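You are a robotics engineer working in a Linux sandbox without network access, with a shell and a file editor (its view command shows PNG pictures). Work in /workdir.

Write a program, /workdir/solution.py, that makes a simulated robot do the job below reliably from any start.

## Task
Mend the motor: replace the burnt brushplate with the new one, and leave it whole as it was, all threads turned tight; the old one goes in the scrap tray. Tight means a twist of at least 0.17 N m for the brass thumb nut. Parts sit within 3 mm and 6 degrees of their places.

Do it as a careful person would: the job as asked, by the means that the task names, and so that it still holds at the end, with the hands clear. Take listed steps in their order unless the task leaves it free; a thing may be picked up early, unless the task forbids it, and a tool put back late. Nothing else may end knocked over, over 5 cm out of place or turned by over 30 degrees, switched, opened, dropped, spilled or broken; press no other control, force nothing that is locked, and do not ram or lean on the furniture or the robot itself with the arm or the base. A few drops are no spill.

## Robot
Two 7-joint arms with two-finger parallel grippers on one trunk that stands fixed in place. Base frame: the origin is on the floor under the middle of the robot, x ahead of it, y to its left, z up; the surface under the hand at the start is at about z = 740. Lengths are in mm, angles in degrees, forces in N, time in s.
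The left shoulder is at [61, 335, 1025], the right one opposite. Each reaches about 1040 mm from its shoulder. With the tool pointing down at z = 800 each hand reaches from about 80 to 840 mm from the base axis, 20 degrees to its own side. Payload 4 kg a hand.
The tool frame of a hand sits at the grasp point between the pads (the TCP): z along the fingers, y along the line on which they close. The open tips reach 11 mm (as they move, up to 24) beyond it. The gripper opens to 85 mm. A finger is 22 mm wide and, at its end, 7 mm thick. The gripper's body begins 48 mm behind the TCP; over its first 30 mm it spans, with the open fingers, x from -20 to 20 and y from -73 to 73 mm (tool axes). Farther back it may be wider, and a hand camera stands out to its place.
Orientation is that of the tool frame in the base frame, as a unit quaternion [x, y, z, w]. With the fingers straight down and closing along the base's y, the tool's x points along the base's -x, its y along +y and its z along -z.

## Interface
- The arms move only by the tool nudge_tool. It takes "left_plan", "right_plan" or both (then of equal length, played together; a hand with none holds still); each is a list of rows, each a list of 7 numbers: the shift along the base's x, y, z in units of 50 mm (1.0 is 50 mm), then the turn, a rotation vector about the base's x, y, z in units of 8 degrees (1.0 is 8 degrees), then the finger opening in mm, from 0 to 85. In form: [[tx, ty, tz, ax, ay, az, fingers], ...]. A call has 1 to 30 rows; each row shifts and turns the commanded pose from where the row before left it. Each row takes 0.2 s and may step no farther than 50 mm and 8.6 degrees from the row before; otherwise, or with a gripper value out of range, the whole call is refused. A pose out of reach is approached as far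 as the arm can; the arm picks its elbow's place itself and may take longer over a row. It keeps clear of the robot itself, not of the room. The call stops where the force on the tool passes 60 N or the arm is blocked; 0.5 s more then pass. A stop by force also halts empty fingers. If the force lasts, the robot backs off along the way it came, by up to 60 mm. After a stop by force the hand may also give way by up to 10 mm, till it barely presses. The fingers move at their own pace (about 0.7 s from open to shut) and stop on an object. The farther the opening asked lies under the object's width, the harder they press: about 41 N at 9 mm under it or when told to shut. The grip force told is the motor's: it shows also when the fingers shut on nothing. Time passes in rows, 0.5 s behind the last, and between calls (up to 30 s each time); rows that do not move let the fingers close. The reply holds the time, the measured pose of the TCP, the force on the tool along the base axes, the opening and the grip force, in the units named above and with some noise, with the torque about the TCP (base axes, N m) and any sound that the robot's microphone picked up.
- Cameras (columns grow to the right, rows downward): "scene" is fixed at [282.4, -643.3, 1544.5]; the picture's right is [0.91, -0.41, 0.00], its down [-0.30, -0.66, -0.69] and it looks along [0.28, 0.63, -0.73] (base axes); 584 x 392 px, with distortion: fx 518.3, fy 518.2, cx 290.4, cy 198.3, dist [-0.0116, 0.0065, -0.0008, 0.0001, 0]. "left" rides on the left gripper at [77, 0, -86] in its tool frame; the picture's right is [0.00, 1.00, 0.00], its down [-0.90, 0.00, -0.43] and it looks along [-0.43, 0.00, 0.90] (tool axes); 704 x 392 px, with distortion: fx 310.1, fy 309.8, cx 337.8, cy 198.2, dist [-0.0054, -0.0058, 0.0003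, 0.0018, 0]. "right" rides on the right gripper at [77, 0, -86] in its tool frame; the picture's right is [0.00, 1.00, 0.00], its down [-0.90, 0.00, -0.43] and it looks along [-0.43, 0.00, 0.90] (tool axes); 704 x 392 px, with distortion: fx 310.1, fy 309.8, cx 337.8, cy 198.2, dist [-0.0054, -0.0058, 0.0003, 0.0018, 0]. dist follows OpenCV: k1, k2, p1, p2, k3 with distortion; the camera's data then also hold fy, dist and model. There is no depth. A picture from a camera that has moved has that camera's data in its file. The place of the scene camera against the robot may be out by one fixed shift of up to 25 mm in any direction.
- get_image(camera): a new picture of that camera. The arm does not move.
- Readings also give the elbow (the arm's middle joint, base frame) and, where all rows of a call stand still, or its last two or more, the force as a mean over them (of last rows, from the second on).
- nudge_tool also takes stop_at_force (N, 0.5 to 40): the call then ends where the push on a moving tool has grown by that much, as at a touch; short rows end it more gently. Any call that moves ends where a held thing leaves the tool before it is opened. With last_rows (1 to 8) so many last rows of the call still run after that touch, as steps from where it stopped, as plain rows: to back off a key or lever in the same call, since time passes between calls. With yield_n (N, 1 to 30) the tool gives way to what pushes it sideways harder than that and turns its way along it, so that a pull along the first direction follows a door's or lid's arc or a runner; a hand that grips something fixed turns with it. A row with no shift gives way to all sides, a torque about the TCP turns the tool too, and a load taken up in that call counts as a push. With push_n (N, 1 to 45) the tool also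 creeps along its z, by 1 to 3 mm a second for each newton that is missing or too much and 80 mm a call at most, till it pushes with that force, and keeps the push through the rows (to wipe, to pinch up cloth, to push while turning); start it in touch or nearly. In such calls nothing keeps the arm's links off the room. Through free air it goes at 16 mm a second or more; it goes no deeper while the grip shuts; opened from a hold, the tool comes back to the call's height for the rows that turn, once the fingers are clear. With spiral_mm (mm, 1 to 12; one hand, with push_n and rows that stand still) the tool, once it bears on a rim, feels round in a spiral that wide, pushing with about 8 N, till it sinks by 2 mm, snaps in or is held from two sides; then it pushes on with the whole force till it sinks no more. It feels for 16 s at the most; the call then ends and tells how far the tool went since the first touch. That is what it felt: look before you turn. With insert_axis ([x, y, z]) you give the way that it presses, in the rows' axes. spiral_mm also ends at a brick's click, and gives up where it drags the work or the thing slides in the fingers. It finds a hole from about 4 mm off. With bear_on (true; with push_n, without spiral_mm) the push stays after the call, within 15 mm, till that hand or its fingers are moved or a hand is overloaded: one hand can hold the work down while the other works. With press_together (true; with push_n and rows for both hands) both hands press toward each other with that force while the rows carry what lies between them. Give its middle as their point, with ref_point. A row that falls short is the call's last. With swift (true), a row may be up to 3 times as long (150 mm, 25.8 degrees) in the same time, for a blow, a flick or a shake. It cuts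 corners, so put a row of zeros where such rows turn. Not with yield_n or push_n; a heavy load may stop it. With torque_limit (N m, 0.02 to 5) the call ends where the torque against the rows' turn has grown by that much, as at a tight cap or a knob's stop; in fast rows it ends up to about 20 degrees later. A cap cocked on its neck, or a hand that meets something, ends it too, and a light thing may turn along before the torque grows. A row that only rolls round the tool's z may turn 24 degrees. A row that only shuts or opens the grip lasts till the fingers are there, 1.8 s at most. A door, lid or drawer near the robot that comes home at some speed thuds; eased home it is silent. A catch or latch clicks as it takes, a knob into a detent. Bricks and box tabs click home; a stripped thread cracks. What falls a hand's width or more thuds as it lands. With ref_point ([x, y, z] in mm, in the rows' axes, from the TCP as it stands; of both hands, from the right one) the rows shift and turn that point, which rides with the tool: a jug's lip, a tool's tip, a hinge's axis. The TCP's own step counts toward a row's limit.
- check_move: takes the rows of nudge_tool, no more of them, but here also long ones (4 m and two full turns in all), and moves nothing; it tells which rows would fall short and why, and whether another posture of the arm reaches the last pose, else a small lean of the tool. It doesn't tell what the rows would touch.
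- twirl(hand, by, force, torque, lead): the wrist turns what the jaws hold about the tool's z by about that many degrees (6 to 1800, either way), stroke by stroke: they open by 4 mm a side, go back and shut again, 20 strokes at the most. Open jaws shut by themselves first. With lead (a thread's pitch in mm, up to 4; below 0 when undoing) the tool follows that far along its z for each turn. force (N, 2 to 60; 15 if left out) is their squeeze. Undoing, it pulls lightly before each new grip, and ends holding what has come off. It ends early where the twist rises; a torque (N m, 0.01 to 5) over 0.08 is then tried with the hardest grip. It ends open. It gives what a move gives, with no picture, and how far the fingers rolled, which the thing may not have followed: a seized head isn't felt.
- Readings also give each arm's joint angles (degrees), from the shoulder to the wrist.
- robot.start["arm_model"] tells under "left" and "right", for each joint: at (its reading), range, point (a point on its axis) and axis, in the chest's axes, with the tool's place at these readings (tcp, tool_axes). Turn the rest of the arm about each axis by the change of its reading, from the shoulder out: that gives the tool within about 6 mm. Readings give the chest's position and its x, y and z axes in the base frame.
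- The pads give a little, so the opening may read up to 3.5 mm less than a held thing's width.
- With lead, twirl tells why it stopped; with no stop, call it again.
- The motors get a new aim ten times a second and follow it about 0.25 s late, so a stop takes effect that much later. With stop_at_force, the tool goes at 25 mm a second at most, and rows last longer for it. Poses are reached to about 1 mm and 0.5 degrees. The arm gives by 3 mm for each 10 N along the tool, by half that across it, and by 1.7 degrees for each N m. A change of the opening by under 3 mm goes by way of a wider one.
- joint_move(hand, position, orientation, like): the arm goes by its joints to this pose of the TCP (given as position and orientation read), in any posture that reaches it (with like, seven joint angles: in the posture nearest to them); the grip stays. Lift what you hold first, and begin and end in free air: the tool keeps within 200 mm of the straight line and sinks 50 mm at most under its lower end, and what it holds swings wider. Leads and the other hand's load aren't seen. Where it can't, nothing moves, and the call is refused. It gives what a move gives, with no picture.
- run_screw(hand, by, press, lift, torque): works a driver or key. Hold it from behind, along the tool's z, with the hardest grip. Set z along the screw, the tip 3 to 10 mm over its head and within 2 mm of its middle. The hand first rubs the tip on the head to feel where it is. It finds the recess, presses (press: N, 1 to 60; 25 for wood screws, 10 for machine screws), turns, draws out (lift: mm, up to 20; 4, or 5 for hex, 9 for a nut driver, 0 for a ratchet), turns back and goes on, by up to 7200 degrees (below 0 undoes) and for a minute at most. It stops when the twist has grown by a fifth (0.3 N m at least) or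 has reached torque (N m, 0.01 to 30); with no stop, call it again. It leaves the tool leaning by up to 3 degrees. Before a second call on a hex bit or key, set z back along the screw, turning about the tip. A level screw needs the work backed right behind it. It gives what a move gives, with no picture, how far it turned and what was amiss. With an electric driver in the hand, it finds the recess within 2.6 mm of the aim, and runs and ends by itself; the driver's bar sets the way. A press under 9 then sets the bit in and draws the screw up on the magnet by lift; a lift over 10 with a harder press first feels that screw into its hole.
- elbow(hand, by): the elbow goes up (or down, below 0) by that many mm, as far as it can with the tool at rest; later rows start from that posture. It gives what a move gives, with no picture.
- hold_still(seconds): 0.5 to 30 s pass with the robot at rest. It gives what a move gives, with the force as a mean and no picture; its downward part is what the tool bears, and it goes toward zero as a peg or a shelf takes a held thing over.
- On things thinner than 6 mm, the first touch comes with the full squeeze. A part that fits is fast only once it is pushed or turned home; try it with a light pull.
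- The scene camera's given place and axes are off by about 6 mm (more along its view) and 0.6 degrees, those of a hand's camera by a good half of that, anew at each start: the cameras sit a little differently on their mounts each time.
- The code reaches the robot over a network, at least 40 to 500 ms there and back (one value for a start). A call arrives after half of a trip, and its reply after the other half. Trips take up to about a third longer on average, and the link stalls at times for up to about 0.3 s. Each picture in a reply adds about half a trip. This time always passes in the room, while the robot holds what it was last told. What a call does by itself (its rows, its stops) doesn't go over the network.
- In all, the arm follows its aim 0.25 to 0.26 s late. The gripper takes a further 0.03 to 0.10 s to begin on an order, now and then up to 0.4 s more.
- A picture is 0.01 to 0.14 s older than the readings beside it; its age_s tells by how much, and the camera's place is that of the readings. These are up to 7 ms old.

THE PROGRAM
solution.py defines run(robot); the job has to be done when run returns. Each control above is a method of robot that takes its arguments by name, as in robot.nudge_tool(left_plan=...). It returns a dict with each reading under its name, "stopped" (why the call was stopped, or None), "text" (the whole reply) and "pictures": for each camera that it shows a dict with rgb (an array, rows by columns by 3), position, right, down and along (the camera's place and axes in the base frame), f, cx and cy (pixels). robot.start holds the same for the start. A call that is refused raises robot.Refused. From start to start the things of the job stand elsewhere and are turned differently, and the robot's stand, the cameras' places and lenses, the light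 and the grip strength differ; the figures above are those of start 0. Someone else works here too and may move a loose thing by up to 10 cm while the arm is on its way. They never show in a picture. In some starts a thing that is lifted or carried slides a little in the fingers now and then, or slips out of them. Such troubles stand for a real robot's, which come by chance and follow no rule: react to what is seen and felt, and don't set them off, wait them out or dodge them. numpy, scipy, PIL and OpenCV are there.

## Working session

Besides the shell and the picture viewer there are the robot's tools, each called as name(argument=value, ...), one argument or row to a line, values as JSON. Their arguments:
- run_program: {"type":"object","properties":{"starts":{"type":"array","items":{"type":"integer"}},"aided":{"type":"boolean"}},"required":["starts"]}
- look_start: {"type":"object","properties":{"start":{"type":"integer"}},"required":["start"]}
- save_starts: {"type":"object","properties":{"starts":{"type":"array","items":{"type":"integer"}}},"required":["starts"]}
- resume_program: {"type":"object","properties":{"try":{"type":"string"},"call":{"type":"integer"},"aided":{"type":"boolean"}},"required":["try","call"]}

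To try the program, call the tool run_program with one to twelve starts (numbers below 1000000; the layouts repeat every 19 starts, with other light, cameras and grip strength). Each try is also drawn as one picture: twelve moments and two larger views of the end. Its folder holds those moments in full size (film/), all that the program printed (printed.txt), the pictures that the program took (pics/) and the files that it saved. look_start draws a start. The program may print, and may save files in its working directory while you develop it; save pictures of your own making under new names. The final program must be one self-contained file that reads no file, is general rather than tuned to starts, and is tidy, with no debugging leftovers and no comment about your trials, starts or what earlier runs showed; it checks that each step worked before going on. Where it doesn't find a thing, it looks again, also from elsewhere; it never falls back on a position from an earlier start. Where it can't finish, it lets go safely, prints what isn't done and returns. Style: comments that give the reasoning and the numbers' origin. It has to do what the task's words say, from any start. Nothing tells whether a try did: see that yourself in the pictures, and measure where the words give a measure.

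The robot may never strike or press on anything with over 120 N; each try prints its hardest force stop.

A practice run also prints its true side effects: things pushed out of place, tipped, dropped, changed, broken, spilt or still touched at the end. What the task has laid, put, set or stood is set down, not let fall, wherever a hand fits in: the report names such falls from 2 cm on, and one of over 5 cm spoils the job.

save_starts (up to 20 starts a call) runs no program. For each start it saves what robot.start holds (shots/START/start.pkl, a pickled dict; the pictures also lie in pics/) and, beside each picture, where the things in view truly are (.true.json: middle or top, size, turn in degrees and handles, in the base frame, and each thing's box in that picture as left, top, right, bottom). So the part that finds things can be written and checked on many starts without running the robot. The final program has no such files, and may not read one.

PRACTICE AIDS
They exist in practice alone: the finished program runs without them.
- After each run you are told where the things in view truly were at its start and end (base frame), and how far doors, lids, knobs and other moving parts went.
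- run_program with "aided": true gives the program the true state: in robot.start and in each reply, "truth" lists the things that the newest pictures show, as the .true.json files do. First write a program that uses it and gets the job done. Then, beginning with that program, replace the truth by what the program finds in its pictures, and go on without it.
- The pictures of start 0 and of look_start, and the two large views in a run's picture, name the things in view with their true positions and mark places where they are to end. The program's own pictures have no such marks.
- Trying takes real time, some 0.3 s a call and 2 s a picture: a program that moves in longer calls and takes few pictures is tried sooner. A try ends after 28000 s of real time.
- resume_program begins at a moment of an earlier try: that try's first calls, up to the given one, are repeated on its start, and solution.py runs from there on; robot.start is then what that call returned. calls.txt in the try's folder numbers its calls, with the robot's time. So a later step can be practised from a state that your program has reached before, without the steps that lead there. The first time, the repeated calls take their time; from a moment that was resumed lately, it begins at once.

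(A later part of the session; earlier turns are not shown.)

```bash
cd /workdir; sed -n 1,480p src/job.py
```

```text
# ---------------------------------------------------------------------------- job

TRAVEL = 170.0      # TCP over the table: any held part then passes 6 mm or more over the motor
TRAY_FLOOR, TRAY_TOP, TRAY_HALF = 4.0, 25.0, 70.0
LEAFLET = 120.0     # the leaflet stands at least this far behind the motor's middle, and leans back
# The bare motor as upright blocks (x, y, half length, half width, corner radius, top): its
# body, the studs with the shaft, the base and the bracket behind.
MOTOR_BLOCKS = ((0, 0, 0, 0, 50, 88), (0, 0, 0, 38, 4, 108), (12, 0, 63, 70, 0, 7), (57, 0, 8, 62, 0, 68))
FOUND = 0.5         # the merit of a fallen part's fit: the motor's own rims reach 0.4, a part 0.6 or more
FALLEN = 35.0       # a nut tilted by more has tipped over: it does so from 19 degrees on


class Job:
    def __init__(self, robot):
        self.robot = robot
        self.arms = [Arm(robot, 'left'), Arm(robot, 'right')]
        self.table = 740.0      # as the task gives it; a touch on the motor refines it
        self.views = [arm.view(robot.start['pictures'][arm.name]) for arm in self.arms]
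        self.scene = View(robot.start['pictures']['scene'])
        self.active = self.worker = self.motor = self.tray = None
        self.parts, self.bad_spots = [], []

    # ---- getting about

    def use(self, arm):
        """Only one arm is over the work at a time; the other waits high at its own side."""
        self.stand_back(self.other(arm))
        self.active = arm
        return arm

    def other(self, arm):
        return self.arms[arm is self.arms[0]]

    def aside(self, arm):
        return np.array([300.0, 500.0 * arm.side, self.table + 330])

    def stand_back(self, arm):
        if np.linalg.norm(arm.aim - self.aside(arm)) > 10:
            self.travel(arm, self.aside(arm), arm.easy_yaw(self.aside(arm)), 85.0)

    def rise(self, arm):
        """Up to travel height, ending upright and in the usual posture."""
        if not arm.stuck and (arm.aim[2] < self.table + TRAVEL - 2 or np.abs(arm.angles[1:]).max() > 5):
            arm.go(arm.within_reach(at_height(arm.aim, max(arm.aim[2], self.table + TRAVEL))), arm.yaw, step=30)
        if arm.is_contorted():
            # A move by the joints swings wide, so it has to begin above the leaflet's top.
            for number in range(4):
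                arm.adopt_reading()
                # If it does not get straight up, it has more freedom out at its own side.
                outwards = number and arm.aim[2] > self.table + TRAVEL - 10
                goal = self.aside(arm) if outwards else at_height(arm.aim, self.aside(arm)[2])
                easier = arm.yaw + 0.3 * arm.side * arm.read('joint angles')[6]
                arm.play(arm.line(arm.within_reach(goal), easier, step=30))
                if arm.position[2] > self.aside(arm)[2] - 30:
                    return arm.unwind()
            raise Trouble(f'the {arm.name} arm cannot rise')

    def travel(self, arm, point, yaw, opening=None):
        """To travel height over a point."""
        self.rise(arm)
        arm.go(arm.within_reach(at_height(point, max(point[2], self.table + TRAVEL))), yaw, opening=opening)

    def approach(self, arm, point, yaw, opening=None):
        """To a point below travel height: directly if that is a small move, else from above."""
        if flat_distance(arm.aim, point) > 25 or abs(yaw - arm.yaw) > 15:
            self.travel(arm, point, yaw, opening)
        if np.linalg.norm(arm.aim - point) > 2 or abs(yaw - arm.yaw) > 1 or opening != arm.opening:
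            arm.go(point, yaw, opening=opening, step=30)

    def look(self, arm):
        self.views = self.views[-9:] + [arm.look()]
        return self.views[-1]

    def reaches(self, arm, point, height=75.0):
        """With its camera, each hand stands out 110 mm, and the other one is waiting."""
        return (arm.spare_reach(at_height(point, self.table + height)) >= 0
                and flat_distance(point, self.aside(self.other(arm))) > 240)

    def arm_for(self, point):
        """The working arm if it can look at and handle a thing there, else the nearer one."""
        if self.reaches(self.worker, point):
            return self.worker
        return max(self.arms, key=lambda arm: arm.spare_reach(at_height(point, self.table + 75)))

    def over_motor(self, point):
        return flat_distance(point, self.motor.origin) < 52

    def cramp(self, part, tcp, angles, opening=None):
        """How badly the hand would crowd the things about this part; 0 with 10 mm to spare all round."""
        half = (opening or part.opening) / 2
        # The hand as balls (x, y, z, radius): fingers, linkage, body and camera, then the wrist.
        balls = np.array([(x, side * y, z, r) for side in (-1, 1) for x, y, z, r in (
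            (0, half + 3, 11, 10), (0, half + 14, -22, 17), (0, 48, -63, 22), (0, 18, -63, 22), (77, 22, -100, 32))]
            + [(0, 0, -100, 38), (0, 0, -140, 44), (0, 0, -185, 48), (0, 0, -240, 55)])
        into_motor = self.motor.inverse()
        centres, radii = (into_motor * Pose(tcp, attitude(*angles)))(balls[:, :3]), balls[:, 3]
        off_wall = np.abs(self.off_tray_middle(self.motor(centres)) - TRAY_HALF)
        blocks = list(MOTOR_BLOCKS)
        for other in self.parts:
            if other is not part and not other.lost:
                x, y, z = into_motor(other.pose(up(other.shape.height / 2)))
                blocks.append((x, y, 0, 0, other.shape.radius, z + other.shape.height / 2))
        # The leaflet is at least behind the part; only the fingers may come close to the table.
        leaflet = max(LEAFLET, into_motor(part.pose.origin)[0] + part.shape.radius)
        gaps = [0.9 * (leaflet + 0.45 * centres[:, 2] - centres[:, 0]),
                np.where(balls[:, 2] > 0, np.inf, centres[:, 2]),
                np.hypot(off_wall, np.maximum(centres[:, 2] - TRAY_TOP, 0))]
        for x, y, half_x, half_y, radius, top in blocks:
            aside = np.linalg.norm(np.maximum(np.abs(centres[:, :2] - [x, y]) - [half_x, half_y], 0), axis=1) - radius
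            gaps.append(np.hypot(np.maximum(aside, 0), np.maximum(centres[:, 2] - top, 0)))
        return float(np.linalg.norm(np.maximum(10 - (np.array(gaps) - radii), 0)))

    def choose_yaw(self, arm, part, tcp, yaws):
        """Of the headings that the wrist can take, the one with room, with the camera on the
        robot's side (no glare from there), and with little turning."""
        yaws = [y for y in (arm.unwound(yaw, tcp) for yaw in yaws) if y is not None]
        if not yaws:
            raise Trouble(f'the wrist cannot turn to the {part.name}')
        return min(yaws, key=lambda yaw: 0.05 * abs(wrap(yaw)) + 0.01 * abs(yaw - arm.yaw) + (
            0 if self.over_motor(tcp) else 2 * self.cramp(part, tcp, [yaw])))

    def feel_height(self, arm, point):
        """The height of a surface that is expected at this point, by a touch with shut fingers."""
        tcp = point + up(tip_reach(0))
        arm.go(tcp + up(18), opening=0.0)
        arm.rest(3)
        if not arm.feel(tcp - up(12), 3.0, step=1.5):
            raise Trouble(f'nothing was felt at {np.round(point)}')
        height = arm.position[2] - tip_reach(0)
        arm.go(arm.aim + up(18))
        return height

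    # ---- finding the motor

    def find_nut_pair(self, view, near, span):
        """Two brass rings on the motor's top, as far apart as its studs: right one first."""
        probe = Nut('nut', Pose(near))
        nuts = [view.fit(NUT, Pose(centre - up(NUT.height)), [3, 3, 5, 0, 0, 0])
                for centre, _ in find_circles([view], at_height(near, self.table + NUT_TOP), span, NUT.radius, 10)
                if probe.coloured(view, Pose(centre - up(NUT.height)))]
        return best_fit(((a, b), first + second) for a, first in nuts for b, second in nuts
                        if min(first, second) > 0.55 and b.origin[1] > a.origin[1]
                        and abs(flat_distance(a.origin, b.origin) - 2 * STUDS[1]) < 9)[0]

    def find_motor(self):
        """Its blue base is looked for in the first pictures, the nearest patch first, since the
        leaflet behind shows blue too. A closer look for the two nuts decides."""
        middle = np.array([600, 0, self.table + 6])
        places = sorted((patch.mean(0) for view in self.views + [self.scene]
                         for patch in view.patches(middle, 400, 'blue', 700)), key=lambda place: place[0])
        places += [np.array([x, y, self.table]) for x in (560, 680) for y in (0, 170, -170)]
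        tried = []
        for place in places:
            if any(flat_distance(place, other) < 60 for other in tried):
                continue
            tried.append(place)
            arm = self.use(max(self.arms, key=lambda a: a.spare_reach(at_height(place, self.table + TRAVEL))))
            # High enough to pass over the leaflet, which is 265 mm tall.
            lookout = arm.within_reach(at_height(place, self.table + 290) - [40, 0, 0])
            self.travel(arm, lookout, arm.easy_yaw(lookout), 85.0)
            pair = self.find_nut_pair(self.look(arm), place, 140)
            if pair:
                right, left = (nut.origin for nut in pair)
                self.motor = Pose(at_height((right + left) / 2, self.table), yaw=bearing(left - right) - 90)
                self.list_parts()
                return
        raise Trouble('the motor was not found')

    def list_parts(self):
        """The motor's parts are in their seats; the pictures so far may show the new plate and the tray."""
        def in_motor(kind, name, y=0.0):
            home = self.motor * Pose([0, y, kind.seat])
            return kind(name, home, home)

        self.nuts = [in_motor(Nut, name, y) for name, y in zip(('right nut', 'left nut'), STUDS)]
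        self.cover, self.disc = in_motor(Cover, 'cover'), in_motor(Disc, 'insulating disc')
        self.old, self.new = in_motor(BurntPlate, 'burnt brushplate'), in_motor(Plate, 'new brushplate')
        self.parts = [*self.nuts, self.cover, self.disc, self.old, self.new]
        found = best_fit(found for view in self.views
                         for found in self.new.search(view, self.motor.origin, 450, [(BODY, self.motor)]))[0]
        self.new.pose, self.new.lost = found or Pose(self.motor.origin - [120, 0, 0]), found is None
        for view in self.views:
            self.note_tray(view, self.motor.origin, 450)

    def choose_worker(self):
        """One arm does all the work on the motor. It has to reach both studs, and is best the one
        that also reaches the tray and the new plate, so that these need no handing over."""
        def merit(arm):
            spare = min(arm.spare_reach(self.motor([0, y, TRAVEL])) for y in STUDS)
            things = sum(self.reaches(arm, pose.origin, 100) for pose in (self.tray, self.new.pose) if pose)
            return min(spare, 10), things, spare

        return max(self.arms, key=merit)

    def measure_motor(self):
        """Looks at the two nuts from all sides, which calibrates the camera and places the studs,
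        and touches the cover's boss for the height."""
        arm = self.worker = self.use(self.choose_worker())
        self.rise(arm)
        views, sightings, middles = [], [], []
        for height, turn in [(215, 0)] + [(165, turn) for turn in (0, 90, 180, 270, 225, 135, 45)]:
            point = arm.within_reach(self.motor(up(height)))
            arm.go(point, arm.unwound(arm.side * turn, point) if turn else arm.easy_yaw(point), opening=85.0)
            view = self.look(arm)
            pair = self.find_nut_pair(view, self.motor.origin, 60)
            if pair:
                views.append(view)
                sightings.append(view.project(np.array([nut(up(NUT.height)) for nut in pair])))
                middles.append((pair[0].origin + pair[1].origin) / 2)
            if len(views) == 5:
                break
        else:
            raise Trouble('the nuts were not seen from all sides')
        middle = np.mean(middles, axis=0)
        self.table = self.feel_height(arm, at_height(middle, self.table + BOSS_TOP)) - BOSS_TOP
        marks = np.array([[0, y, NUT_TOP] for y in STUDS])
        self.motor = arm.calibrate(views, sightings, marks, Pose(at_height(middle, self.table), yaw=self.motor.yaw))
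        self.list_parts()

    # ---- finding loose things

    def note_tray(self, view, near, span):
        """Takes the tray's place from a red square of its size that shows whole."""
        for patch in view.patches(at_height(near, self.table + 16), span, 'red', 5000):
            centre, sides, turn = cv2.minAreaRect(patch[:, :2].astype(np.float32))
            if min(sides) > 2 * TRAY_HALF - 3 and max(sides) < 2 * TRAY_HALF + 22:
                self.tray = Pose([*centre, self.table + TRAY_FLOOR], yaw=turn)
                return True
        return False

    def off_tray_middle(self, points):
        return np.abs(self.tray.inverse()(points)[..., :2]).max(-1)

    def glimpse(self, view, part, near, span):
        """The part's pose, if the picture shows it within `span` of `near`: in its seat, on the
        table, in the tray or caught on top of the motor."""
        seated = flat_distance(near, part.home.origin) < span and part.seated(view)
        if seated:
            return seated

        def plausible(pose):
            """The other nut may be on this line of sight, and the leaflet shows pictures of more."""
            ray = pose(Nut.head) - view.eye
            return not isinstance(part, Nut) or pose.origin[0] < self.motor.origin[0] + LEAFLET and all(
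                np.linalg.norm(np.cross(ray, nut.pose(Nut.head) - view.eye)) > 16 * np.linalg.norm(ray)
                for nut in self.nuts if nut is not part and not nut.lost)

        def search(*where):
            return [found for found in part.search(view, *where) if plausible(found[0])]

        finds = search(at_height(near, self.table), span, [(BODY, self.motor)])
        if flat_distance(near, self.tray.origin) < span + TRAY_HALF:
            finds = [found for found in finds if self.off_tray_middle(found[0].origin) > TRAY_HALF]
            finds += search(self.tray.origin, TRAY_HALF)
        if not finds and flat_distance(near, self.motor.origin) < span + 45:
            finds = [found for z in np.arange(0, part.entry + 5, 4.5)
                     for found in search(self.motor(up(part.seat + z)), 50)]
        return best_fit(finds)[0]

    def confirm(self, arm, part, span):
        """Takes the part's pose from a picture that should show it. Glare or the fingers may
        spoil one, so the hand turns for up to two more."""
        turn = 70 * np.sign(np.mean(arm.yaw_range(arm.aim)) - arm.yaw)
        for number in range(3):
            if number:
                self.travel(arm, arm.aim, arm.yaw + turn, 85.0)
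            found = self.glimpse(self.look(arm), part, part.pose.origin, span)
            if found:
                part.pose = found
                return
        part.lost = True
        raise Trouble(f'the {part.name} is not seen where it should be')

    def lookouts(self, near):
        """Pictures, and what they look at: the last known place, then all over the bench."""
        grid = [self.motor.origin + [x, y, 0] for x in (-190, 0) for y in (-290, -130, 130, 290)]
        for place in [near] + sorted(grid, key=lambda place: flat_distance(place, near)):
            arm = self.use(self.arm_for(place))
            point = arm.within_reach(at_height(place, self.table + 235) - [25, 0, 0])
            self.travel(arm, point, arm.easy_yaw(point), 85.0)
            yield self.look(arm), place

    def hunt(self, part):
        tumbled = part.fell and isinstance(part, Flat)
        for view, place in self.lookouts(part.pose.origin):
            self.note_tray(view, place, 260)
            found = self.find_tumbled(view, part, place) if tumbled else self.glimpse(view, part, place, 260)
            if found:
                part.pose = found
                if tumbled and not self.lies_handy(part):
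                    self.rescue(part)
                part.lost = False
                return
        part.fell = True
        raise Trouble(f'the {part.name} was not found')

    def find_missing(self):
        if self.tray is None and not any(self.note_tray(*sight, 260) for sight in self.lookouts(self.motor.origin)):
            raise Trouble('the scrap tray was not found')
        for part in self.parts:
            if part.lost:
                self.hunt(part)

    def turn_round(self, arm, point):
        """Stops with the open hand at three yaws, which brings its camera round the point."""
        point = arm.within_reach(point)
        self.travel(arm, point, arm.easy_yaw(point), 85.0)
        for turn in (0, 110, 220):
            yield arm.go(point, arm.easy_yaw(point) + arm.side * turn)

    def calibrate_on(self, arm, part):
        """The helping arm's camera is calibrated when it is first needed, on a part on the table."""
        radius, z = part.rim
        marks = np.array([[0, -radius, z], [0, radius, z]])
        views, sightings = [], []
        for _ in self.turn_round(arm, part.pose.origin + up(TRAVEL - 15)):
            self.confirm(arm, part, 25)
            view = self.views[-1]
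            seen = view.fit(part.shape, part.pose, [2, 2, 6, 0, 0, part.yaw_slack / 2])[0]
            views.append(view)
            sightings.append(view.project(seen(marks)))
        part.pose = arm.calibrate(views, sightings, marks, part.pose)

    def free_spots(self, part, arms):
        """Bare places on the table in front of the motor that these arms reach, the best first."""
        radius = part.shape.radius
        things = [(other.pose.origin, other.shape.radius) for other in self.parts if other is not part]
        things += [(self.motor.origin, 75), (self.tray.origin, 1.35 * TRAY_HALF)]
        things += [(spot, 20) for spot in self.bad_spots]
        rated = []
        for x in range(-250, -59, 10):
            for y in range(-300, 301, 10):
                spot = self.motor.origin + [x, y, 0]
                room = min(flat_distance(spot, place) - size - radius for place, size in things)
                if room > 25 and all(self.reaches(arm, spot, TRAVEL) for arm in arms):
                    # Room for the open fingers matters most, then a short way.
                    rated.append((np.hypot(x, y) - 4 * min(room, 55), x, y))
        spots = [self.motor.origin + [x, y, 0] for _, x, y in sorted(rated)]
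        arm = self.active
        for aside in (None, 200, -200):
            if aside:       # past the held part
                point = arm.within_reach(self.motor.origin + [-150, aside, 260])
                self.travel(arm, point, arm.easy_yaw(point))
                self.look(arm)
            yield from (spot for spot in spots if self.is_bare(spot, radius + 12))
        raise Trouble(f'there is no free place for the {part.name}')

    def is_bare(self, spot, radius):
        """By the newest picture that shows the place: plain grey, without edges."""
        for view in reversed(self.views):
            points, colour, shown = view.plan(spot, radius, 3.0)
            inside = np.linalg.norm(points - spot, axis=-1) <= radius
            raised = self.motor(up(50))     # the body, lifted to the nuts' top, stands for the whole motor
            if shown[inside].all() and not BODY.hides(points[inside] - raised, view.eye - raised, 5.0).any():
                slope = np.hypot(*np.gradient(colour.mean(-1)))[inside]
                return has_tint(colour[inside], 'grey').mean() > 0.98 and slope.max() < 0.05
        return False

    # ---- handling

    def sight(self, arm, part, onward=None):
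        """Brings the hand over the part, turned for the grip, and measures it from there.
        Returns the yaw for the grip, one from which the wrist can also turn to `onward`."""
        grips = [g for g in part.grips if onward is None or arm.unwound(onward.yaw + g, onward.origin) is not None]
        for _ in range(4):
            before = part.pose
            yaw = self.choose_yaw(arm, part, before(up(part.hold)), [before.yaw + g for g in grips])
            point = before.origin + up(part.shape.height + 50)
            if self.cramp(part, point, [yaw], 85.0):
                point[2] = max(point[2], self.table + NUT_TOP + 20)
            self.approach(arm, arm.within_reach(point), yaw, 85.0)
            self.confirm(arm, part, 2 * part.shape.radius)
            turn = wrap(part.pose.yaw - before.yaw)
            if flat_distance(part.pose.origin, before.origin) < 8 and abs(turn) < 10:
                if abs(arm.yaw - yaw) > 15:
                    self.approach(arm, arm.within_reach(point), yaw, 85.0)
                return yaw + turn
        raise Trouble(f'the {part.name} does not lie still')

    def grip_point(self, part):
        tcp = part.pose(up(part.hold))
        if isinstance(part, Nut) and self.over_motor(tcp):
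            # The fingertips sweep across the cover's boss, and have to stay over it.
            tcp[2] = max(tcp[2], self.table + BOSS_TOP + 3 + tip_reach(part.width))
        if isinstance(part, Plate) and self.off_tray_middle(tcp) < TRAY_HALF:
            # The open fingers stand 3 mm out beyond a plate, so they keep off the tray's wall.
            off = self.tray.inverse()(tcp) * [1, 1, 0]
            tcp -= self.tray.turn.apply(np.clip(off - np.clip(off, -15, 15), -3.5, 3.5))
        return tcp

    def note_grip(self, arm, part):
        if abs(arm.gap - part.width + 0.5) > 3.0:
            raise Trouble(f'the fingers shut to {arm.gap:.0f} mm on the {part.name}')
        part.held = Pose(arm.position, arm.orientation).inverse() * part.pose
        part.held.origin[1] = 0.0       # the fingers centre it
        arm.load = part

    def close_on(self, arm, part, tcp, angles):
        """Goes down round the part, along the fingers, and shuts them on it."""
        along = attitude(*angles).apply(up(1))
        above = tcp - part.clearance * along
        if part.fell or not self.over_motor(tcp) and self.cramp(part, tcp, angles):
            arm.go(at_height(above, max(arm.aim[2], above[2])), *angles, part.opening)
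            if arm.feel(above, 6.0, step=5.0):
                raise Trouble(f'there is no room for the hand at the {part.name}')
        arm.go(above, *angles, part.opening, step=20)
        arm.rest(2)
        if arm.feel(tcp, 6.0, step=4.0):
            if (tcp - arm.position) @ along > 4:
                raise Trouble(f'the fingers met something on the way to the {part.name}')
            arm.go(arm.aim - 2 * along)
        arm.rest(1, opening=0.0)
        arm.rest(2)
        self.note_grip(arm, part)

    def grip(self, arm, part, yaw):
        """From above, with the fingers along the part's axis."""
        turn = leaning(part.pose.tilt, bearing(part.pose.axis)) * attitude(yaw)
        self.close_on(arm, part, self.grip_point(part), angles_near(turn, yaw))

    def holds(self, arm, part):
        return arm.gap > max(part.width - 4, 1.5) and arm.read('grip_force') > 10

    def check_hold(self, arm, part):
        if not self.holds(arm, part):
            raise Trouble(f'the {part.name} has slipped out of the fingers')

    def lift(self, arm, part):
        """Straight up, slowly till the part is off the studs or the table."""
        free = self.table + (part.seat + part.entry + 4 if self.over_motor(arm.aim) else 14)
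        way = free - arm.carried(part).origin[2]
        if way > 0 and arm.feel(arm.aim + up(way), 20.0, step=4.0):
            raise Trouble(f'the {part.name} does not come up')
        self.check_hold(arm, part)
        self.rise(arm)
        self.check_hold(arm, part)

    def take(self, arm, part, onward=None):
        self.use(arm)
        if not arm.calibrated:
            self.calibrate_on(arm, part)
        for _ in range(6):
            yaw = self.sight(arm, part, onward)
            if not self.is_awkward(part, yaw):
                self.grip(arm, part, yaw)
                return self.lift(arm, part)
            self.take_aslant(arm, part)
            self.stand_up(arm, part)
        raise Trouble(f'the {part.name} does not stay upright')

    def fetch(self, arm, part, onward=None):
        """Gets a part into this hand, by way of the other one if it lies out of reach."""
        place = part.pose.origin
        first = self.worker if self.over_motor(place) else arm if self.reaches(arm, place) else self.other(arm)
        if first is not arm:
            self.take(first, part)
            self.park(first, part, self.arms)
        self.take(arm, part, onward)

    def measure_hold(self, arm, part):
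        """Sees how the part sits in the fingers now. Tells whether it could."""
        self.check_hold(arm, part)
        view = arm.look()
        guess = view.tool * part.held
        level, support = view.fit(part.shape, guess, [2, 2, 0, 0, 0, part.yaw_slack / 2])
        pose, free_support = best_fit(
            view.fit(part.shape, guess.nudged([*view.tool.turn.apply([x, 0, z]), 0, 0, 0]),
                     [3, 3, 3, 3, 3, part.yaw_slack / 2], reaches=(7, 5, 3, 2, 2))
            for x, z in ((0, 0), (-4, 0), (4, 0), (0, 5)))
        # Height and tilt are seen less well than the fingers keep them: only a clear change counts.
        change = np.degrees((pose.turn * level.turn.inv()).magnitude())
        if abs(pose.origin[2] - level.origin[2]) < 1.2 and change < 2.5 or free_support < support + 0.03:
            pose, free_support = level, support
        if free_support < 0.8 * part.least_support:
            return False
        part.held = view.tool.inverse() * pose
        return True

    def tool_for(self, part, place, yaw):
        """TCP and angles that give the held part this pose; `yaw` is near the hand's yaw there."""
```

```bash
cd /workdir; sed -n 480,950p src/job.py
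```

```text
        """TCP and angles that give the held part this pose; `yaw` is near the hand's yaw there."""
        tool = place * part.held.inverse()
        return tool.origin, angles_near(tool.turn, yaw)

    def turned_with(self, part, origin, yaw):
        """The level pose that the held part has at a place when the hand has this yaw."""
        return Pose(origin, yaw=(Pose(origin, attitude(yaw)) * part.held).yaw)

    def release(self, arm, part, pose):
        """Opens, and draws the fingers back till they are clear of the part."""
        arm.rest(1, opening=part.opening)
        arm.rest(1)
        part.pose, part.fell = pose, False
        part.held = arm.load = None
        arm.go(arm.aim - arm.orientation.apply(up(part.clearance)), step=8)

    def set_down(self, arm, part, spot):
        """Stands the held part on a level place and lets go once that bears it. If it touches
        too early, it may have slid in the fingers, so it is measured once more."""
        yaw = self.choose_yaw(arm, part, spot + up(part.hold), arm.yaw + np.arange(0, 360, 15))
        self.travel(arm, spot, yaw)
        for _ in range(2):
            seen = arm.calibrated and self.measure_hold(arm, part)
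            place = self.turned_with(part, spot, yaw)
            tcp, angles = self.tool_for(part, place, yaw)
            arm.go(tcp + up(46), *angles, step=30)      # over the tallest loose thing
            touched = arm.feel(tcp + up(4), 4.0, step=5.0) or arm.feel(tcp - up(8), 2.5, step=1.0)
            self.check_hold(arm, part)
            if touched and (arm.position[2] < tcp[2] + 3.5 or not seen):
                return self.release(arm, part, place)
            arm.go(tcp + up(46), step=15)
        self.bad_spots.append(spot)
        raise Trouble(f'the {part.name} found no footing at the expected height')

    def park(self, arm, part, arms=None):
        """Sets the held part aside, where these arms reach it, and sees that it lies there."""
        self.set_down(arm, part, next(self.free_spots(part, arms or [arm])))
        arm.go(arm.aim + up(25), opening=85.0)
        self.confirm(arm, part, 30)

    def thread(self, arm, part, home, yaw, sink=0.0):
        """Lowers the held part over the studs or the shaft, to `sink` mm over its seat. The holes
        leave about a millimetre of play, so misses are followed by tries a millimetre aside."""
        tries = [(0, 0)] * 2 + [(r, a) for r, count in ((1.1, 6), (2.1, 10)) for a in np.arange(count) * 360 / count]
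        self.travel(arm, home.origin, yaw)
        for number, (aside, direction) in enumerate(tries):
            if number in (0, 1, 5, 9, 13) and not self.measure_hold(arm, part):
                raise Trouble(f'the {part.name} is not seen in the fingers')
            tcp, angles = self.tool_for(part, home.nudged([*aside * heading(direction), 0, 0, 0]), yaw)
            arm.go(tcp + up(part.entry + 6), *angles, step=10)
            arm.feel(tcp + up(max(part.entry - 5, sink - 1)), 4.0, step=1.5)
            self.check_hold(arm, part)
            if arm.position[2] - tcp[2] < part.entry - 2.5:
                break
            arm.go(arm.aim + up(4), step=4)
        else:
            raise Trouble(f'the {part.name} does not go on')
        for force, short in ((7.0, 1.0), (9.0, 1.0), (12.0, 1.0), (15.0, 2.0)):
            arm.feel(at_height(arm.aim, tcp[2] + sink - 2.5), force, step=2.0)
            self.check_hold(arm, part)
            if arm.position[2] - tcp[2] < sink + short:
                return
            # It rubs: give way to the side push (the arm yields 0.15 mm a newton).
            arm.rest(3)
            arm.go(arm.aim + np.clip(0.2 * arm.read('wrist_force') * [1, 1, 0], -0.8, 0.8) + up(0.5))
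        raise Trouble(f'the {part.name} stops short of its seat')

    # ---- a nut that has fallen over, or right beside the motor
    # The hand cannot lie flat on the table. So it takes the nut leaning up to 30 degrees to its
    # camera's side and sets it down leaning up to 55 degrees the other way; the camera and the
    # gripper's body then each stay some 25 mm over the table.

    def is_awkward(self, part, yaw):
        tcp = self.grip_point(part)
        return isinstance(part, Nut) and (
            part.pose.tilt > FALLEN or not self.over_motor(tcp) and self.cramp(part, tcp, [yaw]) > 8)

    def round_head(self, head, yaw, pitch):
        """The TCP with the fingertips up to 10 mm past the middle of a nut's head; the corner
        of a tip, 11 mm from its middle, has to stay 2 mm over the table."""
        room = head[2] - self.table - 2 - 11 * abs(np.sin(np.radians(pitch)))
        depth = min(10.0, room / np.cos(np.radians(pitch)))
        return head - attitude(yaw, pitch).apply(up(tip_reach(Nut.width) - depth))

    def righting(self, axis):
        """For a nut with this axis in the tool frame: the pitch that brings it nearest to
        upright, and the tilt that is then left."""
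        pitch = np.clip(wrap(45 - np.degrees(np.arctan2(axis[0], -axis[2]))) - 45, -55, 30)
        return pitch, np.degrees(np.arccos(min(1.0, attitude(0, pitch).apply(axis)[2])))

    def lean_over(self, arm, tcp, angles):
        """Brings the hand over a place and leans it, if the arm can go down there so."""
        above = at_height(tcp, max(tcp[2] + 40, self.table + NUT_TOP))
        if arm.spare_reach(above, angles) < 0:
            return False
        self.travel(self.use(arm), tcp, angles[0])
        if not arm.can_go([above, tcp], angles):
            return False
        arm.go(above, *angles)
        return True

    def take_aslant(self, arm, nut):
        """Takes the nut by its head, with the lean that has room and helps most to right it.
        An upside-down nut's head lies too low for more than 20 degrees."""
        head, upside_down = nut.pose(nut.head), nut.pose.tilt > 180 - FALLEN
        lying = nut.pose.tilt > FALLEN and not upside_down
        yaws = [arm.unwound(bearing(nut.pose.axis) + turn, head) for turn in range(0, 360, 90 if lying else 20)]
        leans = [(yaw, pitch) for yaw in yaws if yaw is not None
                 for pitch in (range(-20, 21, 10) if upside_down else range(-30, 31, 15))]

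        def cost(lean):
            left = self.righting(attitude(*lean).inv().apply(nut.pose.axis))[1]
            return self.cramp(nut, self.round_head(head, *lean), lean) + 0.2 * left + 0.002 * abs(lean[0] - arm.yaw)

        for lean in sorted(leans, key=cost)[:12]:
            tcp = self.round_head(head, *lean)
            if self.lean_over(arm, tcp, lean):
                self.close_on(arm, nut, tcp, (*lean, 0.0))
                return self.lift(arm, nut)
        raise Trouble(f'the hand cannot get at the {nut.name}')

    def stand_up(self, arm, nut):
        """Sets the held nut down in the open: upright if the hand can lean far enough (it stands
        from 8 degrees off), else on its side, to be taken again."""
        pitch, left = self.righting(nut.held.axis)
        if 8 < left < 70:
            pitch = min((pitch - 70 + left, pitch + 70 - left), key=abs)
        for spot in self.free_spots(nut, [arm]):
            # The hand leans out to its arm's own side, where the wrist bends most freely.
            for yaw in bearing(spot - arm.shoulder) + arm.side * np.array([105, 135, 75, 165]):
                tcp = spot + nut.head - attitude(yaw, pitch).apply(nut.held(nut.head))
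                leans = [(yaw, pitch)] + [(yaw, 30), (yaw + 180, 30)] * int(left > 8)     # also for the next go
                roomy = not any(self.cramp(nut, tcp - up(14), lean) for lean in leans)
                if roomy and self.lean_over(arm, tcp, (yaw, pitch)):
                    arm.go(tcp + up(30), step=30)
                    if not arm.feel(tcp + up(6), 4.0, step=4.0):
                        arm.feel(tcp - up(16), 2.5, step=1.0)
                    self.check_hold(arm, nut)
                    self.release(arm, nut, arm.carried(nut))
                    return self.rise(arm)

    # ---- a flat part that has fallen

    def find_tumbled(self, view, part, place):
        """Its pose, if it lies where this picture suggests, or at the motor."""
        rough, merit = part.tumbled([view], [Pose(at_height(place, self.table + 30))], 260, [(BODY, self.motor)])
        places = [at_height(rough.origin, self.table + 30)] if merit > 0.2 else []
        if flat_distance(place, self.motor.origin) < 140:
            places.append(self.motor(up(98)))
        pose, merit = best_fit(self.survey(part, other) for other in places)
        return pose if merit > FOUND else None

    def survey(self, part, place):
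        """(pose, merit). One picture leaves the height and the lean in doubt; three from all sides settle them."""
        arm = self.use(self.arm_for(place))
        if not arm.calibrated:
            standing = [other for other in self.parts if not other.lost and other.pose.tilt < 4
                        and other.pose.origin[2] < self.table + 2]
            self.calibrate_on(arm, min(standing, key=lambda other: flat_distance(other.pose.origin, arm.shoulder)))
        point = [min(place[0], self.motor.origin[0] + LEAFLET), place[1], place[2] / 2 + self.table / 2 + 170]
        views = [self.look(arm) for _ in self.turn_round(arm, point)]
        if all(part.seated(view) for view in views):
            return part.seated(views[0]), np.inf
        planes = [Pose(place)] + [Pose(place, leaning(tilt, direction))
                                  for tilt in (12, 24, 36) for direction in range(0, 360, 720 // tilt)]
        pose, merit = part.tumbled(views, planes, 60, [(BODY, self.motor)])
        if merit < FOUND and self.over_motor(place):    # it may stand on its edge against the motor's side
            planes = [Pose(self.motor(80 * heading(direction) + up(45)), leaning(tilt, direction))
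                      for tilt in (48, 60) for direction in range(75, 290, 15)]
            pose, merit = part.tumbled(views, planes, 30, [(BODY, self.motor)])
        return pose, merit

    def lies_handy(self, part):
        """In its seat, or level on the table or in the tray with room for each of its usual grips."""
        roomy = all(self.cramp(part, self.grip_point(part), [part.pose.yaw + grip]) < 8 for grip in part.grips)
        return part.is_home() or part.pose.tilt < 4 and part.pose.origin[2] < self.table + TRAY_FLOOR + 3 and roomy

    def rated_grips(self, arm, side):
        """(cost, arm, side, TCP, angles) of the grips on a fallen part's upper side. Room counts
        most; then a high grip, with both fingers equally far from the table. For room or reach the
        hand may be pitched against the part, which brings a tip's corner 2 mm nearer to it."""
        for grip, pitch in itertools.product(side.any_grips, (0, -12, 12)):
            turn, reach = side.pose.turn * attitude(grip, pitch), tip_reach(side.width)
            tcp = self.grip_point(side) - (reach - abs(pitch) / 6) * side.pose.axis - turn.apply(up(reach))
            yaw = arm.unwound(angles_of(turn)[0], tcp)
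            if yaw is not None and self.reaches(arm, tcp):
                angles = angles_near(turn, yaw)
                cost = self.cramp(side, tcp, angles) + 0.1 * (abs(angles[2]) + self.table - tcp[2]) + 0.4 * abs(pitch)
                yield cost + 3 * (arm is not self.active), arm, side, tcp, angles

    def rescue(self, part):
        """Takes the part as it lies, and sets it down in the open, the right way up."""
        sides = [part] if part.pose.tilt < 90 else [
            Underside(part, turn) for turn in range(0, 360, 90 if isinstance(part, Plate) else 30)]
        grips = [grip for arm in self.arms for side in sides for grip in self.rated_grips(arm, side)]
        for cost, arm, side, tcp, angles in sorted(grips, key=lambda grip: grip[0]):
            if cost < 35 and self.lean_over(arm, tcp, angles):
                self.close_on(arm, side, tcp, angles)
                self.lift(arm, side)
                if side is not part:
                    arm = self.turn_over(arm, side, part)
                return self.park(arm, part, [arm, self.worker])
        raise Trouble(f'the hand cannot get at the {part.name}')

    def turn_over(self, giver, underside, part):
        """The hands lie level and face each other, and the empty one takes the part by its top.
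        Its fingers stand 45 degrees from the giver's, as a plate's holders do. Returns that arm."""
        taker, middle = self.other(giver), np.array([420.0, 0.0, self.table + 260])
        for arm in (giver, taker):
            self.travel(arm, middle + [0, 150 * arm.side, 0], 180 * arm.side)
            arm.go(arm.aim, arm.yaw, 45 * (arm is taker), 90 * arm.side)
        try:
            giver.go(middle)
            self.check_hold(giver, underside)
            part.pose = giver.carried(underside) * underside.frame.inverse()
            facing = Rotation.from_rotvec(np.cross(part.pose.axis, taker.orientation.apply(up(1))))
            self.close_on(taker, part, part.pose(up(part.hold)), angles_near(facing * taker.orientation, taker.yaw))
            self.active = taker
            self.release(giver, underside, underside.pose)
        finally:
            if taker.load is None:
                taker.rest(1, opening=part.opening)
            for arm in (taker, giver):
                arm.play(arm.line(middle + [0, 150 * arm.side, 0]))
        return self.use(taker)

    # ---- the nuts

    def stroke_ends(self, nut):
        """The yaws between which the wrist turns a nut, a little inside its range."""
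        high = self.worker.yaw_range(nut.home.origin)[1]
        return high - 312, high

    def stroke(self, nut, to_yaw, pull=0.0, **options):
        """Turns a gripped nut about its stud, following the thread and pulling by `pull` mm more."""
        arm, first = self.worker, self.worker.yaw
        axis = at_height(nut.home.origin, arm.aim[2])
        step = 24.0 if np.abs(arm.angles[1:]).max() < 0.5 else 8.4      # only a pure roll may be quick
        turns = np.linspace(0, to_yaw - first, int(np.ceil(abs(to_yaw - first) / step)) + 1)[1:]
        poses = [(Pose(axis, yaw=turn)(arm.aim - axis)
                  + up(max(PITCH * turn / 360, -nut.raised) + pull * min(1.0, abs(turn) / 48)),
                  arm.angles + [turn, 0, 0], 0.0) for turn in turns]
        stopped = arm.play(poses + poses[-1:] * 2, **options)
        nut.put_on_stud(nut.raised + PITCH * (arm.yaw - first) / 360)
        self.check_hold(arm, nut)
        return stopped

    def regrip(self, nut, yaw):
        """Opens, turns the empty hand back and grips the nut again."""
        arm = self.worker
        arm.rest(1, opening=nut.opening)
        nut.held = arm.load = None
        # Only a pure roll may be quick, so the hand is centred and set upright first.
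        tcp, yaws = self.grip_point(nut), np.linspace(arm.yaw, yaw, int(abs(yaw - arm.yaw) // 24) + 2)[1:]
        poses = arm.line(tcp, arm.yaw) + [(tcp, np.array([turned, 0, 0]), nut.opening) for turned in yaws]
        stopped = arm.play(poses + [(*poses[-1][:2], 0.0)])
        if stopped:
            raise Trouble(f'turning back round the {nut.name}: {stopped}')
        arm.aim = at_height(arm.aim, arm.position[2])       # long rolls let the height drift
        self.note_grip(arm, nut)

    def grip_on_stud(self, nut, yaw):
        arm = self.use(self.worker)
        nut.put_on_stud(nut.raised)
        self.approach(arm, arm.within_reach(nut.pose(up(nut.hold + 25))), yaw, nut.opening)
        self.grip(arm, nut, yaw)

    def undo(self, nut):
        """Unscrews a nut. It leaves the thread only if it is pulled meanwhile, so the hand leads
        the thread by 3 mm (some 5 N); it is off when that pull is gone and it comes up freely."""
        arm, (low, high) = self.worker, self.stroke_ends(nut)
        self.grip_on_stud(nut, low)
        for _ in range(11):
            stopped = self.stroke(nut, high, pull=3.0)
            if stopped:
                raise Trouble(f'undoing the {nut.name}: {stopped}')
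            way = nut.home.origin[2] + nut.entry + 4 - arm.carried(nut).origin[2]
            if (arm.read('wrist_force')[2] > -2.0 or nut.raised > THREAD - 0.01) \
                    and not arm.feel(arm.aim + up(way), 4.0, step=1.5):
                nut.pose = arm.carried(nut)
                return self.lift(arm, nut)
            self.regrip(nut, low)
        # The pads have slipped on it all along; the twirl grips harder.
        nut.put_on_stud(0.0)
        self.regrip(nut, (low + high) / 2)
        arm.twirl(-90, 1.0)
        self.release(arm, nut, nut.pose)
        raise Trouble(f'the {nut.name} does not come off')

    def run_down(self, nut):
        """Turns the gripped nut down till the twist rises, or for one stroke beyond the end of
        the thread, since weak pads slip before it does. Lets go of it then."""
        arm, (low, high) = self.worker, self.stroke_ends(nut)
        push = 0.8      # starts the thread
        while True:
            was_down = nut.raised < 0.01
            stopped = self.stroke(nut, low, pull=-push, torque_limit=0.22)
            # A stop in mid-thread may be a jolt: it counts only if a fresh stroke stops at once.
            if was_down or stopped and (nut.raised < 1.0 or high - arm.yaw < 30):
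                return self.release(arm, nut, nut.pose)
            self.regrip(nut, high)
            push = 0.0

    def tighten(self, nut):
        """Twists with 0.3 N m, well over the 0.17 asked, or with 0.24 if the pads slip before
        that. A jolt can pass for the torque, so it has to be reached twice running."""
        arm, yaw = self.worker, sum(self.stroke_ends(nut)) / 2 + 60
        self.grip_on_stud(nut, yaw)
        reached = []
        for torque in (0.3, 0.3, 0.3, 0.24, 0.24, 0.24, 0.24):
            reached.append(arm.twirl(120, torque))
            if reached[-2:] == [True, True]:
                return self.release(arm, nut, nut.home)
            self.regrip(nut, yaw)
        raise Trouble(f'the {nut.name} does not draw tight')

    # ---- the steps; each may be begun again after trouble

    def remove(self, part):
        """Takes a part off the motor and sets it on the table."""
        if isinstance(part, Nut) and part.on_stud():
            self.undo(part)
        elif self.over_motor(part.pose.origin):
            self.take(self.worker, part)
        else:
            return
        self.park(self.worker, part)

    def note_way_round(self):
        """The new plate is to go in the same way round as the burnt one sits."""
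        self.sight(self.use(self.worker), self.old)
        way = 180 * round((self.old.pose.yaw - self.motor.yaw) / 180)
        self.new.home = self.old.home = self.motor * Pose(up(Plate.seat), yaw=way)
        if not self.old.is_home():
            raise Trouble('the burnt brushplate is not seen in its seat')

    def check_tray(self, arm):
        """Looks at the tray again, past the held plate, from one side of it or the other."""
        near = self.tray.origin
        yaw = arm.easy_yaw(near)
        for side, back in ((1, 0), (-1, 0), (1, 110), (-1, 110), (1, -110)):
            point = at_height(near, self.table + 200) + side * 190 * heading(yaw + 90) - back * heading(yaw)
            point = arm.within_reach(point)
            self.travel(arm, point, arm.easy_yaw(point))
            if self.note_tray(self.look(arm), near, 260):
                return
        raise Trouble('the scrap tray is not seen')

    def is_scrapped(self):
        # Lying flat, the plate has 24 mm of room to each side in the tray.
        return self.off_tray_middle(self.old.pose.origin) < 24 and self.old.pose.tilt < 4 and not self.old.fell

    def scrap(self):
        if self.is_scrapped():
            return
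        arm = self.arm_for(self.tray.origin)
        self.fetch(arm, self.old)
        self.check_tray(arm)
        if not self.reaches(arm, self.tray.origin):
            raise Trouble(f'the tray is out of reach of the {arm.name} arm')
        self.set_down(arm, self.old, self.tray.origin)
        self.rise(arm)
        self.confirm(arm, self.old, 40)
        self.note_tray(self.views[-1], self.tray.origin, 150)
        if not self.is_scrapped():
            raise Trouble('the burnt brushplate does not lie flat in the tray')

    def install(self, part):
        arm = self.worker
        if part.is_home() and not part.fell:
            return
        self.fetch(arm, part, part.home)
        yaw = arm.unwound(angles_of((part.home * part.held.inverse()).turn)[0], part.home.origin)
        if yaw is None:
            raise Trouble(f'the wrist cannot turn the {part.name} to its place')
        self.thread(arm, part, part.home, yaw)
        self.release(arm, part, part.home)
        arm.go(arm.within_reach(part.home(up(part.shape.height + 50))), opening=85.0)
        self.confirm(arm, part, 30)
        if not part.is_home():
            raise Trouble(f'the {part.name} is not seen in its seat')

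    def screw_on(self, nut):
        arm, high = self.worker, self.stroke_ends(nut)[1]
        if nut.on_stud():
            self.grip_on_stud(nut, high)
        else:
            self.fetch(arm, nut)
            self.thread(arm, nut, self.turned_with(nut, nut.home.origin, high), high, sink=THREAD)
            nut.put_on_stud(THREAD)
        self.run_down(nut)
        # A nut that is stuck above its seat is not forced, but taken off and started anew.
        proud = self.feel_height(arm, nut.home(up(NUT.height))) - self.table - NUT_TOP
        if proud > 2.0:
            nut.put_on_stud(proud)
            self.remove(nut)
            raise Trouble(f'the {nut.name} stopped {proud:.1f} mm above its seat')
        nut.put_on_stud(0.0)
        self.tighten(nut)

    def steps(self):
        yield 'find the motor', self.find_motor
        yield 'measure the motor', self.measure_motor
        yield 'find the new brushplate and the scrap tray', self.find_missing
        for part in (*self.nuts, self.cover, self.disc):
            yield f'take off the {part.name}', lambda: self.remove(part)
        yield 'see how the burnt brushplate sits', self.note_way_round
        yield 'put the burnt brushplate in the scrap tray', self.scrap
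        for part in (self.new, self.disc, self.cover):
            yield f'fit the {part.name}', lambda: self.install(part)
        for nut in self.nuts:
            yield f'screw on the {nut.name}', lambda: self.screw_on(nut)

    # ---- trouble

    def free_hand(self):
        """What is still held is set aside, or left on its stud. The hand then goes up open."""
        arm = self.use(self.active)
        part = arm.load
        arm.rest(3)
        if part and not self.holds(arm, part):
            carried = arm.carried(part)
            part.pose, part.lost, part.fell = Pose(carried.origin, yaw=carried.yaw), True, True
            part.held = arm.load = None
        elif isinstance(part, Nut) and part.on_stud():
            self.release(arm, part, part.pose)
        elif isinstance(part, Underside):
            spot = next(self.free_spots(part, [arm]))
            self.travel(arm, spot, arm.easy_yaw(spot))
            self.let_go()
        elif part:
            self.lift(arm, part)
            (self.stand_up if part.held.tilt < 168 and isinstance(part, Nut) else self.park)(arm, part)
        if arm.opening < 30:
            arm.rest(1, opening=float(np.clip(arm.gap + 12, 30, 85)))
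        self.rise(arm)

    def let_go(self):
        """The last resort: a held part is lowered till something bears it."""
        arm = self.active
        if arm.load:
            arm.feel(at_height(arm.aim, self.table + 15), 4.0, step=3.0)
            self.release(arm, arm.load, arm.load.pose)

    def attempt(self, name, *actions):
        """Tells whether all went well. A fault in one picture or move must not end the job."""
        try:
            for action in actions:
                action()
        except Exception as trouble:
            print(f'{name}: {trouble}')
            return False
        return True

    def run(self):
        for name, step in self.steps():
            recovery = [self.free_hand, self.find_missing] if self.worker and self.worker.calibrated else []
            if not (self.attempt(name, step) or any(self.attempt(name, *recovery, step) for _ in range(10))):
                print(f'Not done: {name}, and all that follows it.')
                if recovery and not self.attempt('set the part aside', self.free_hand):
                    self.attempt('let go', self.let_go)
                break
        for arm in self.arms:
            self.attempt('stand back', lambda: self.stand_back(arm))


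def run(robot):
    Job(robot).run()
```

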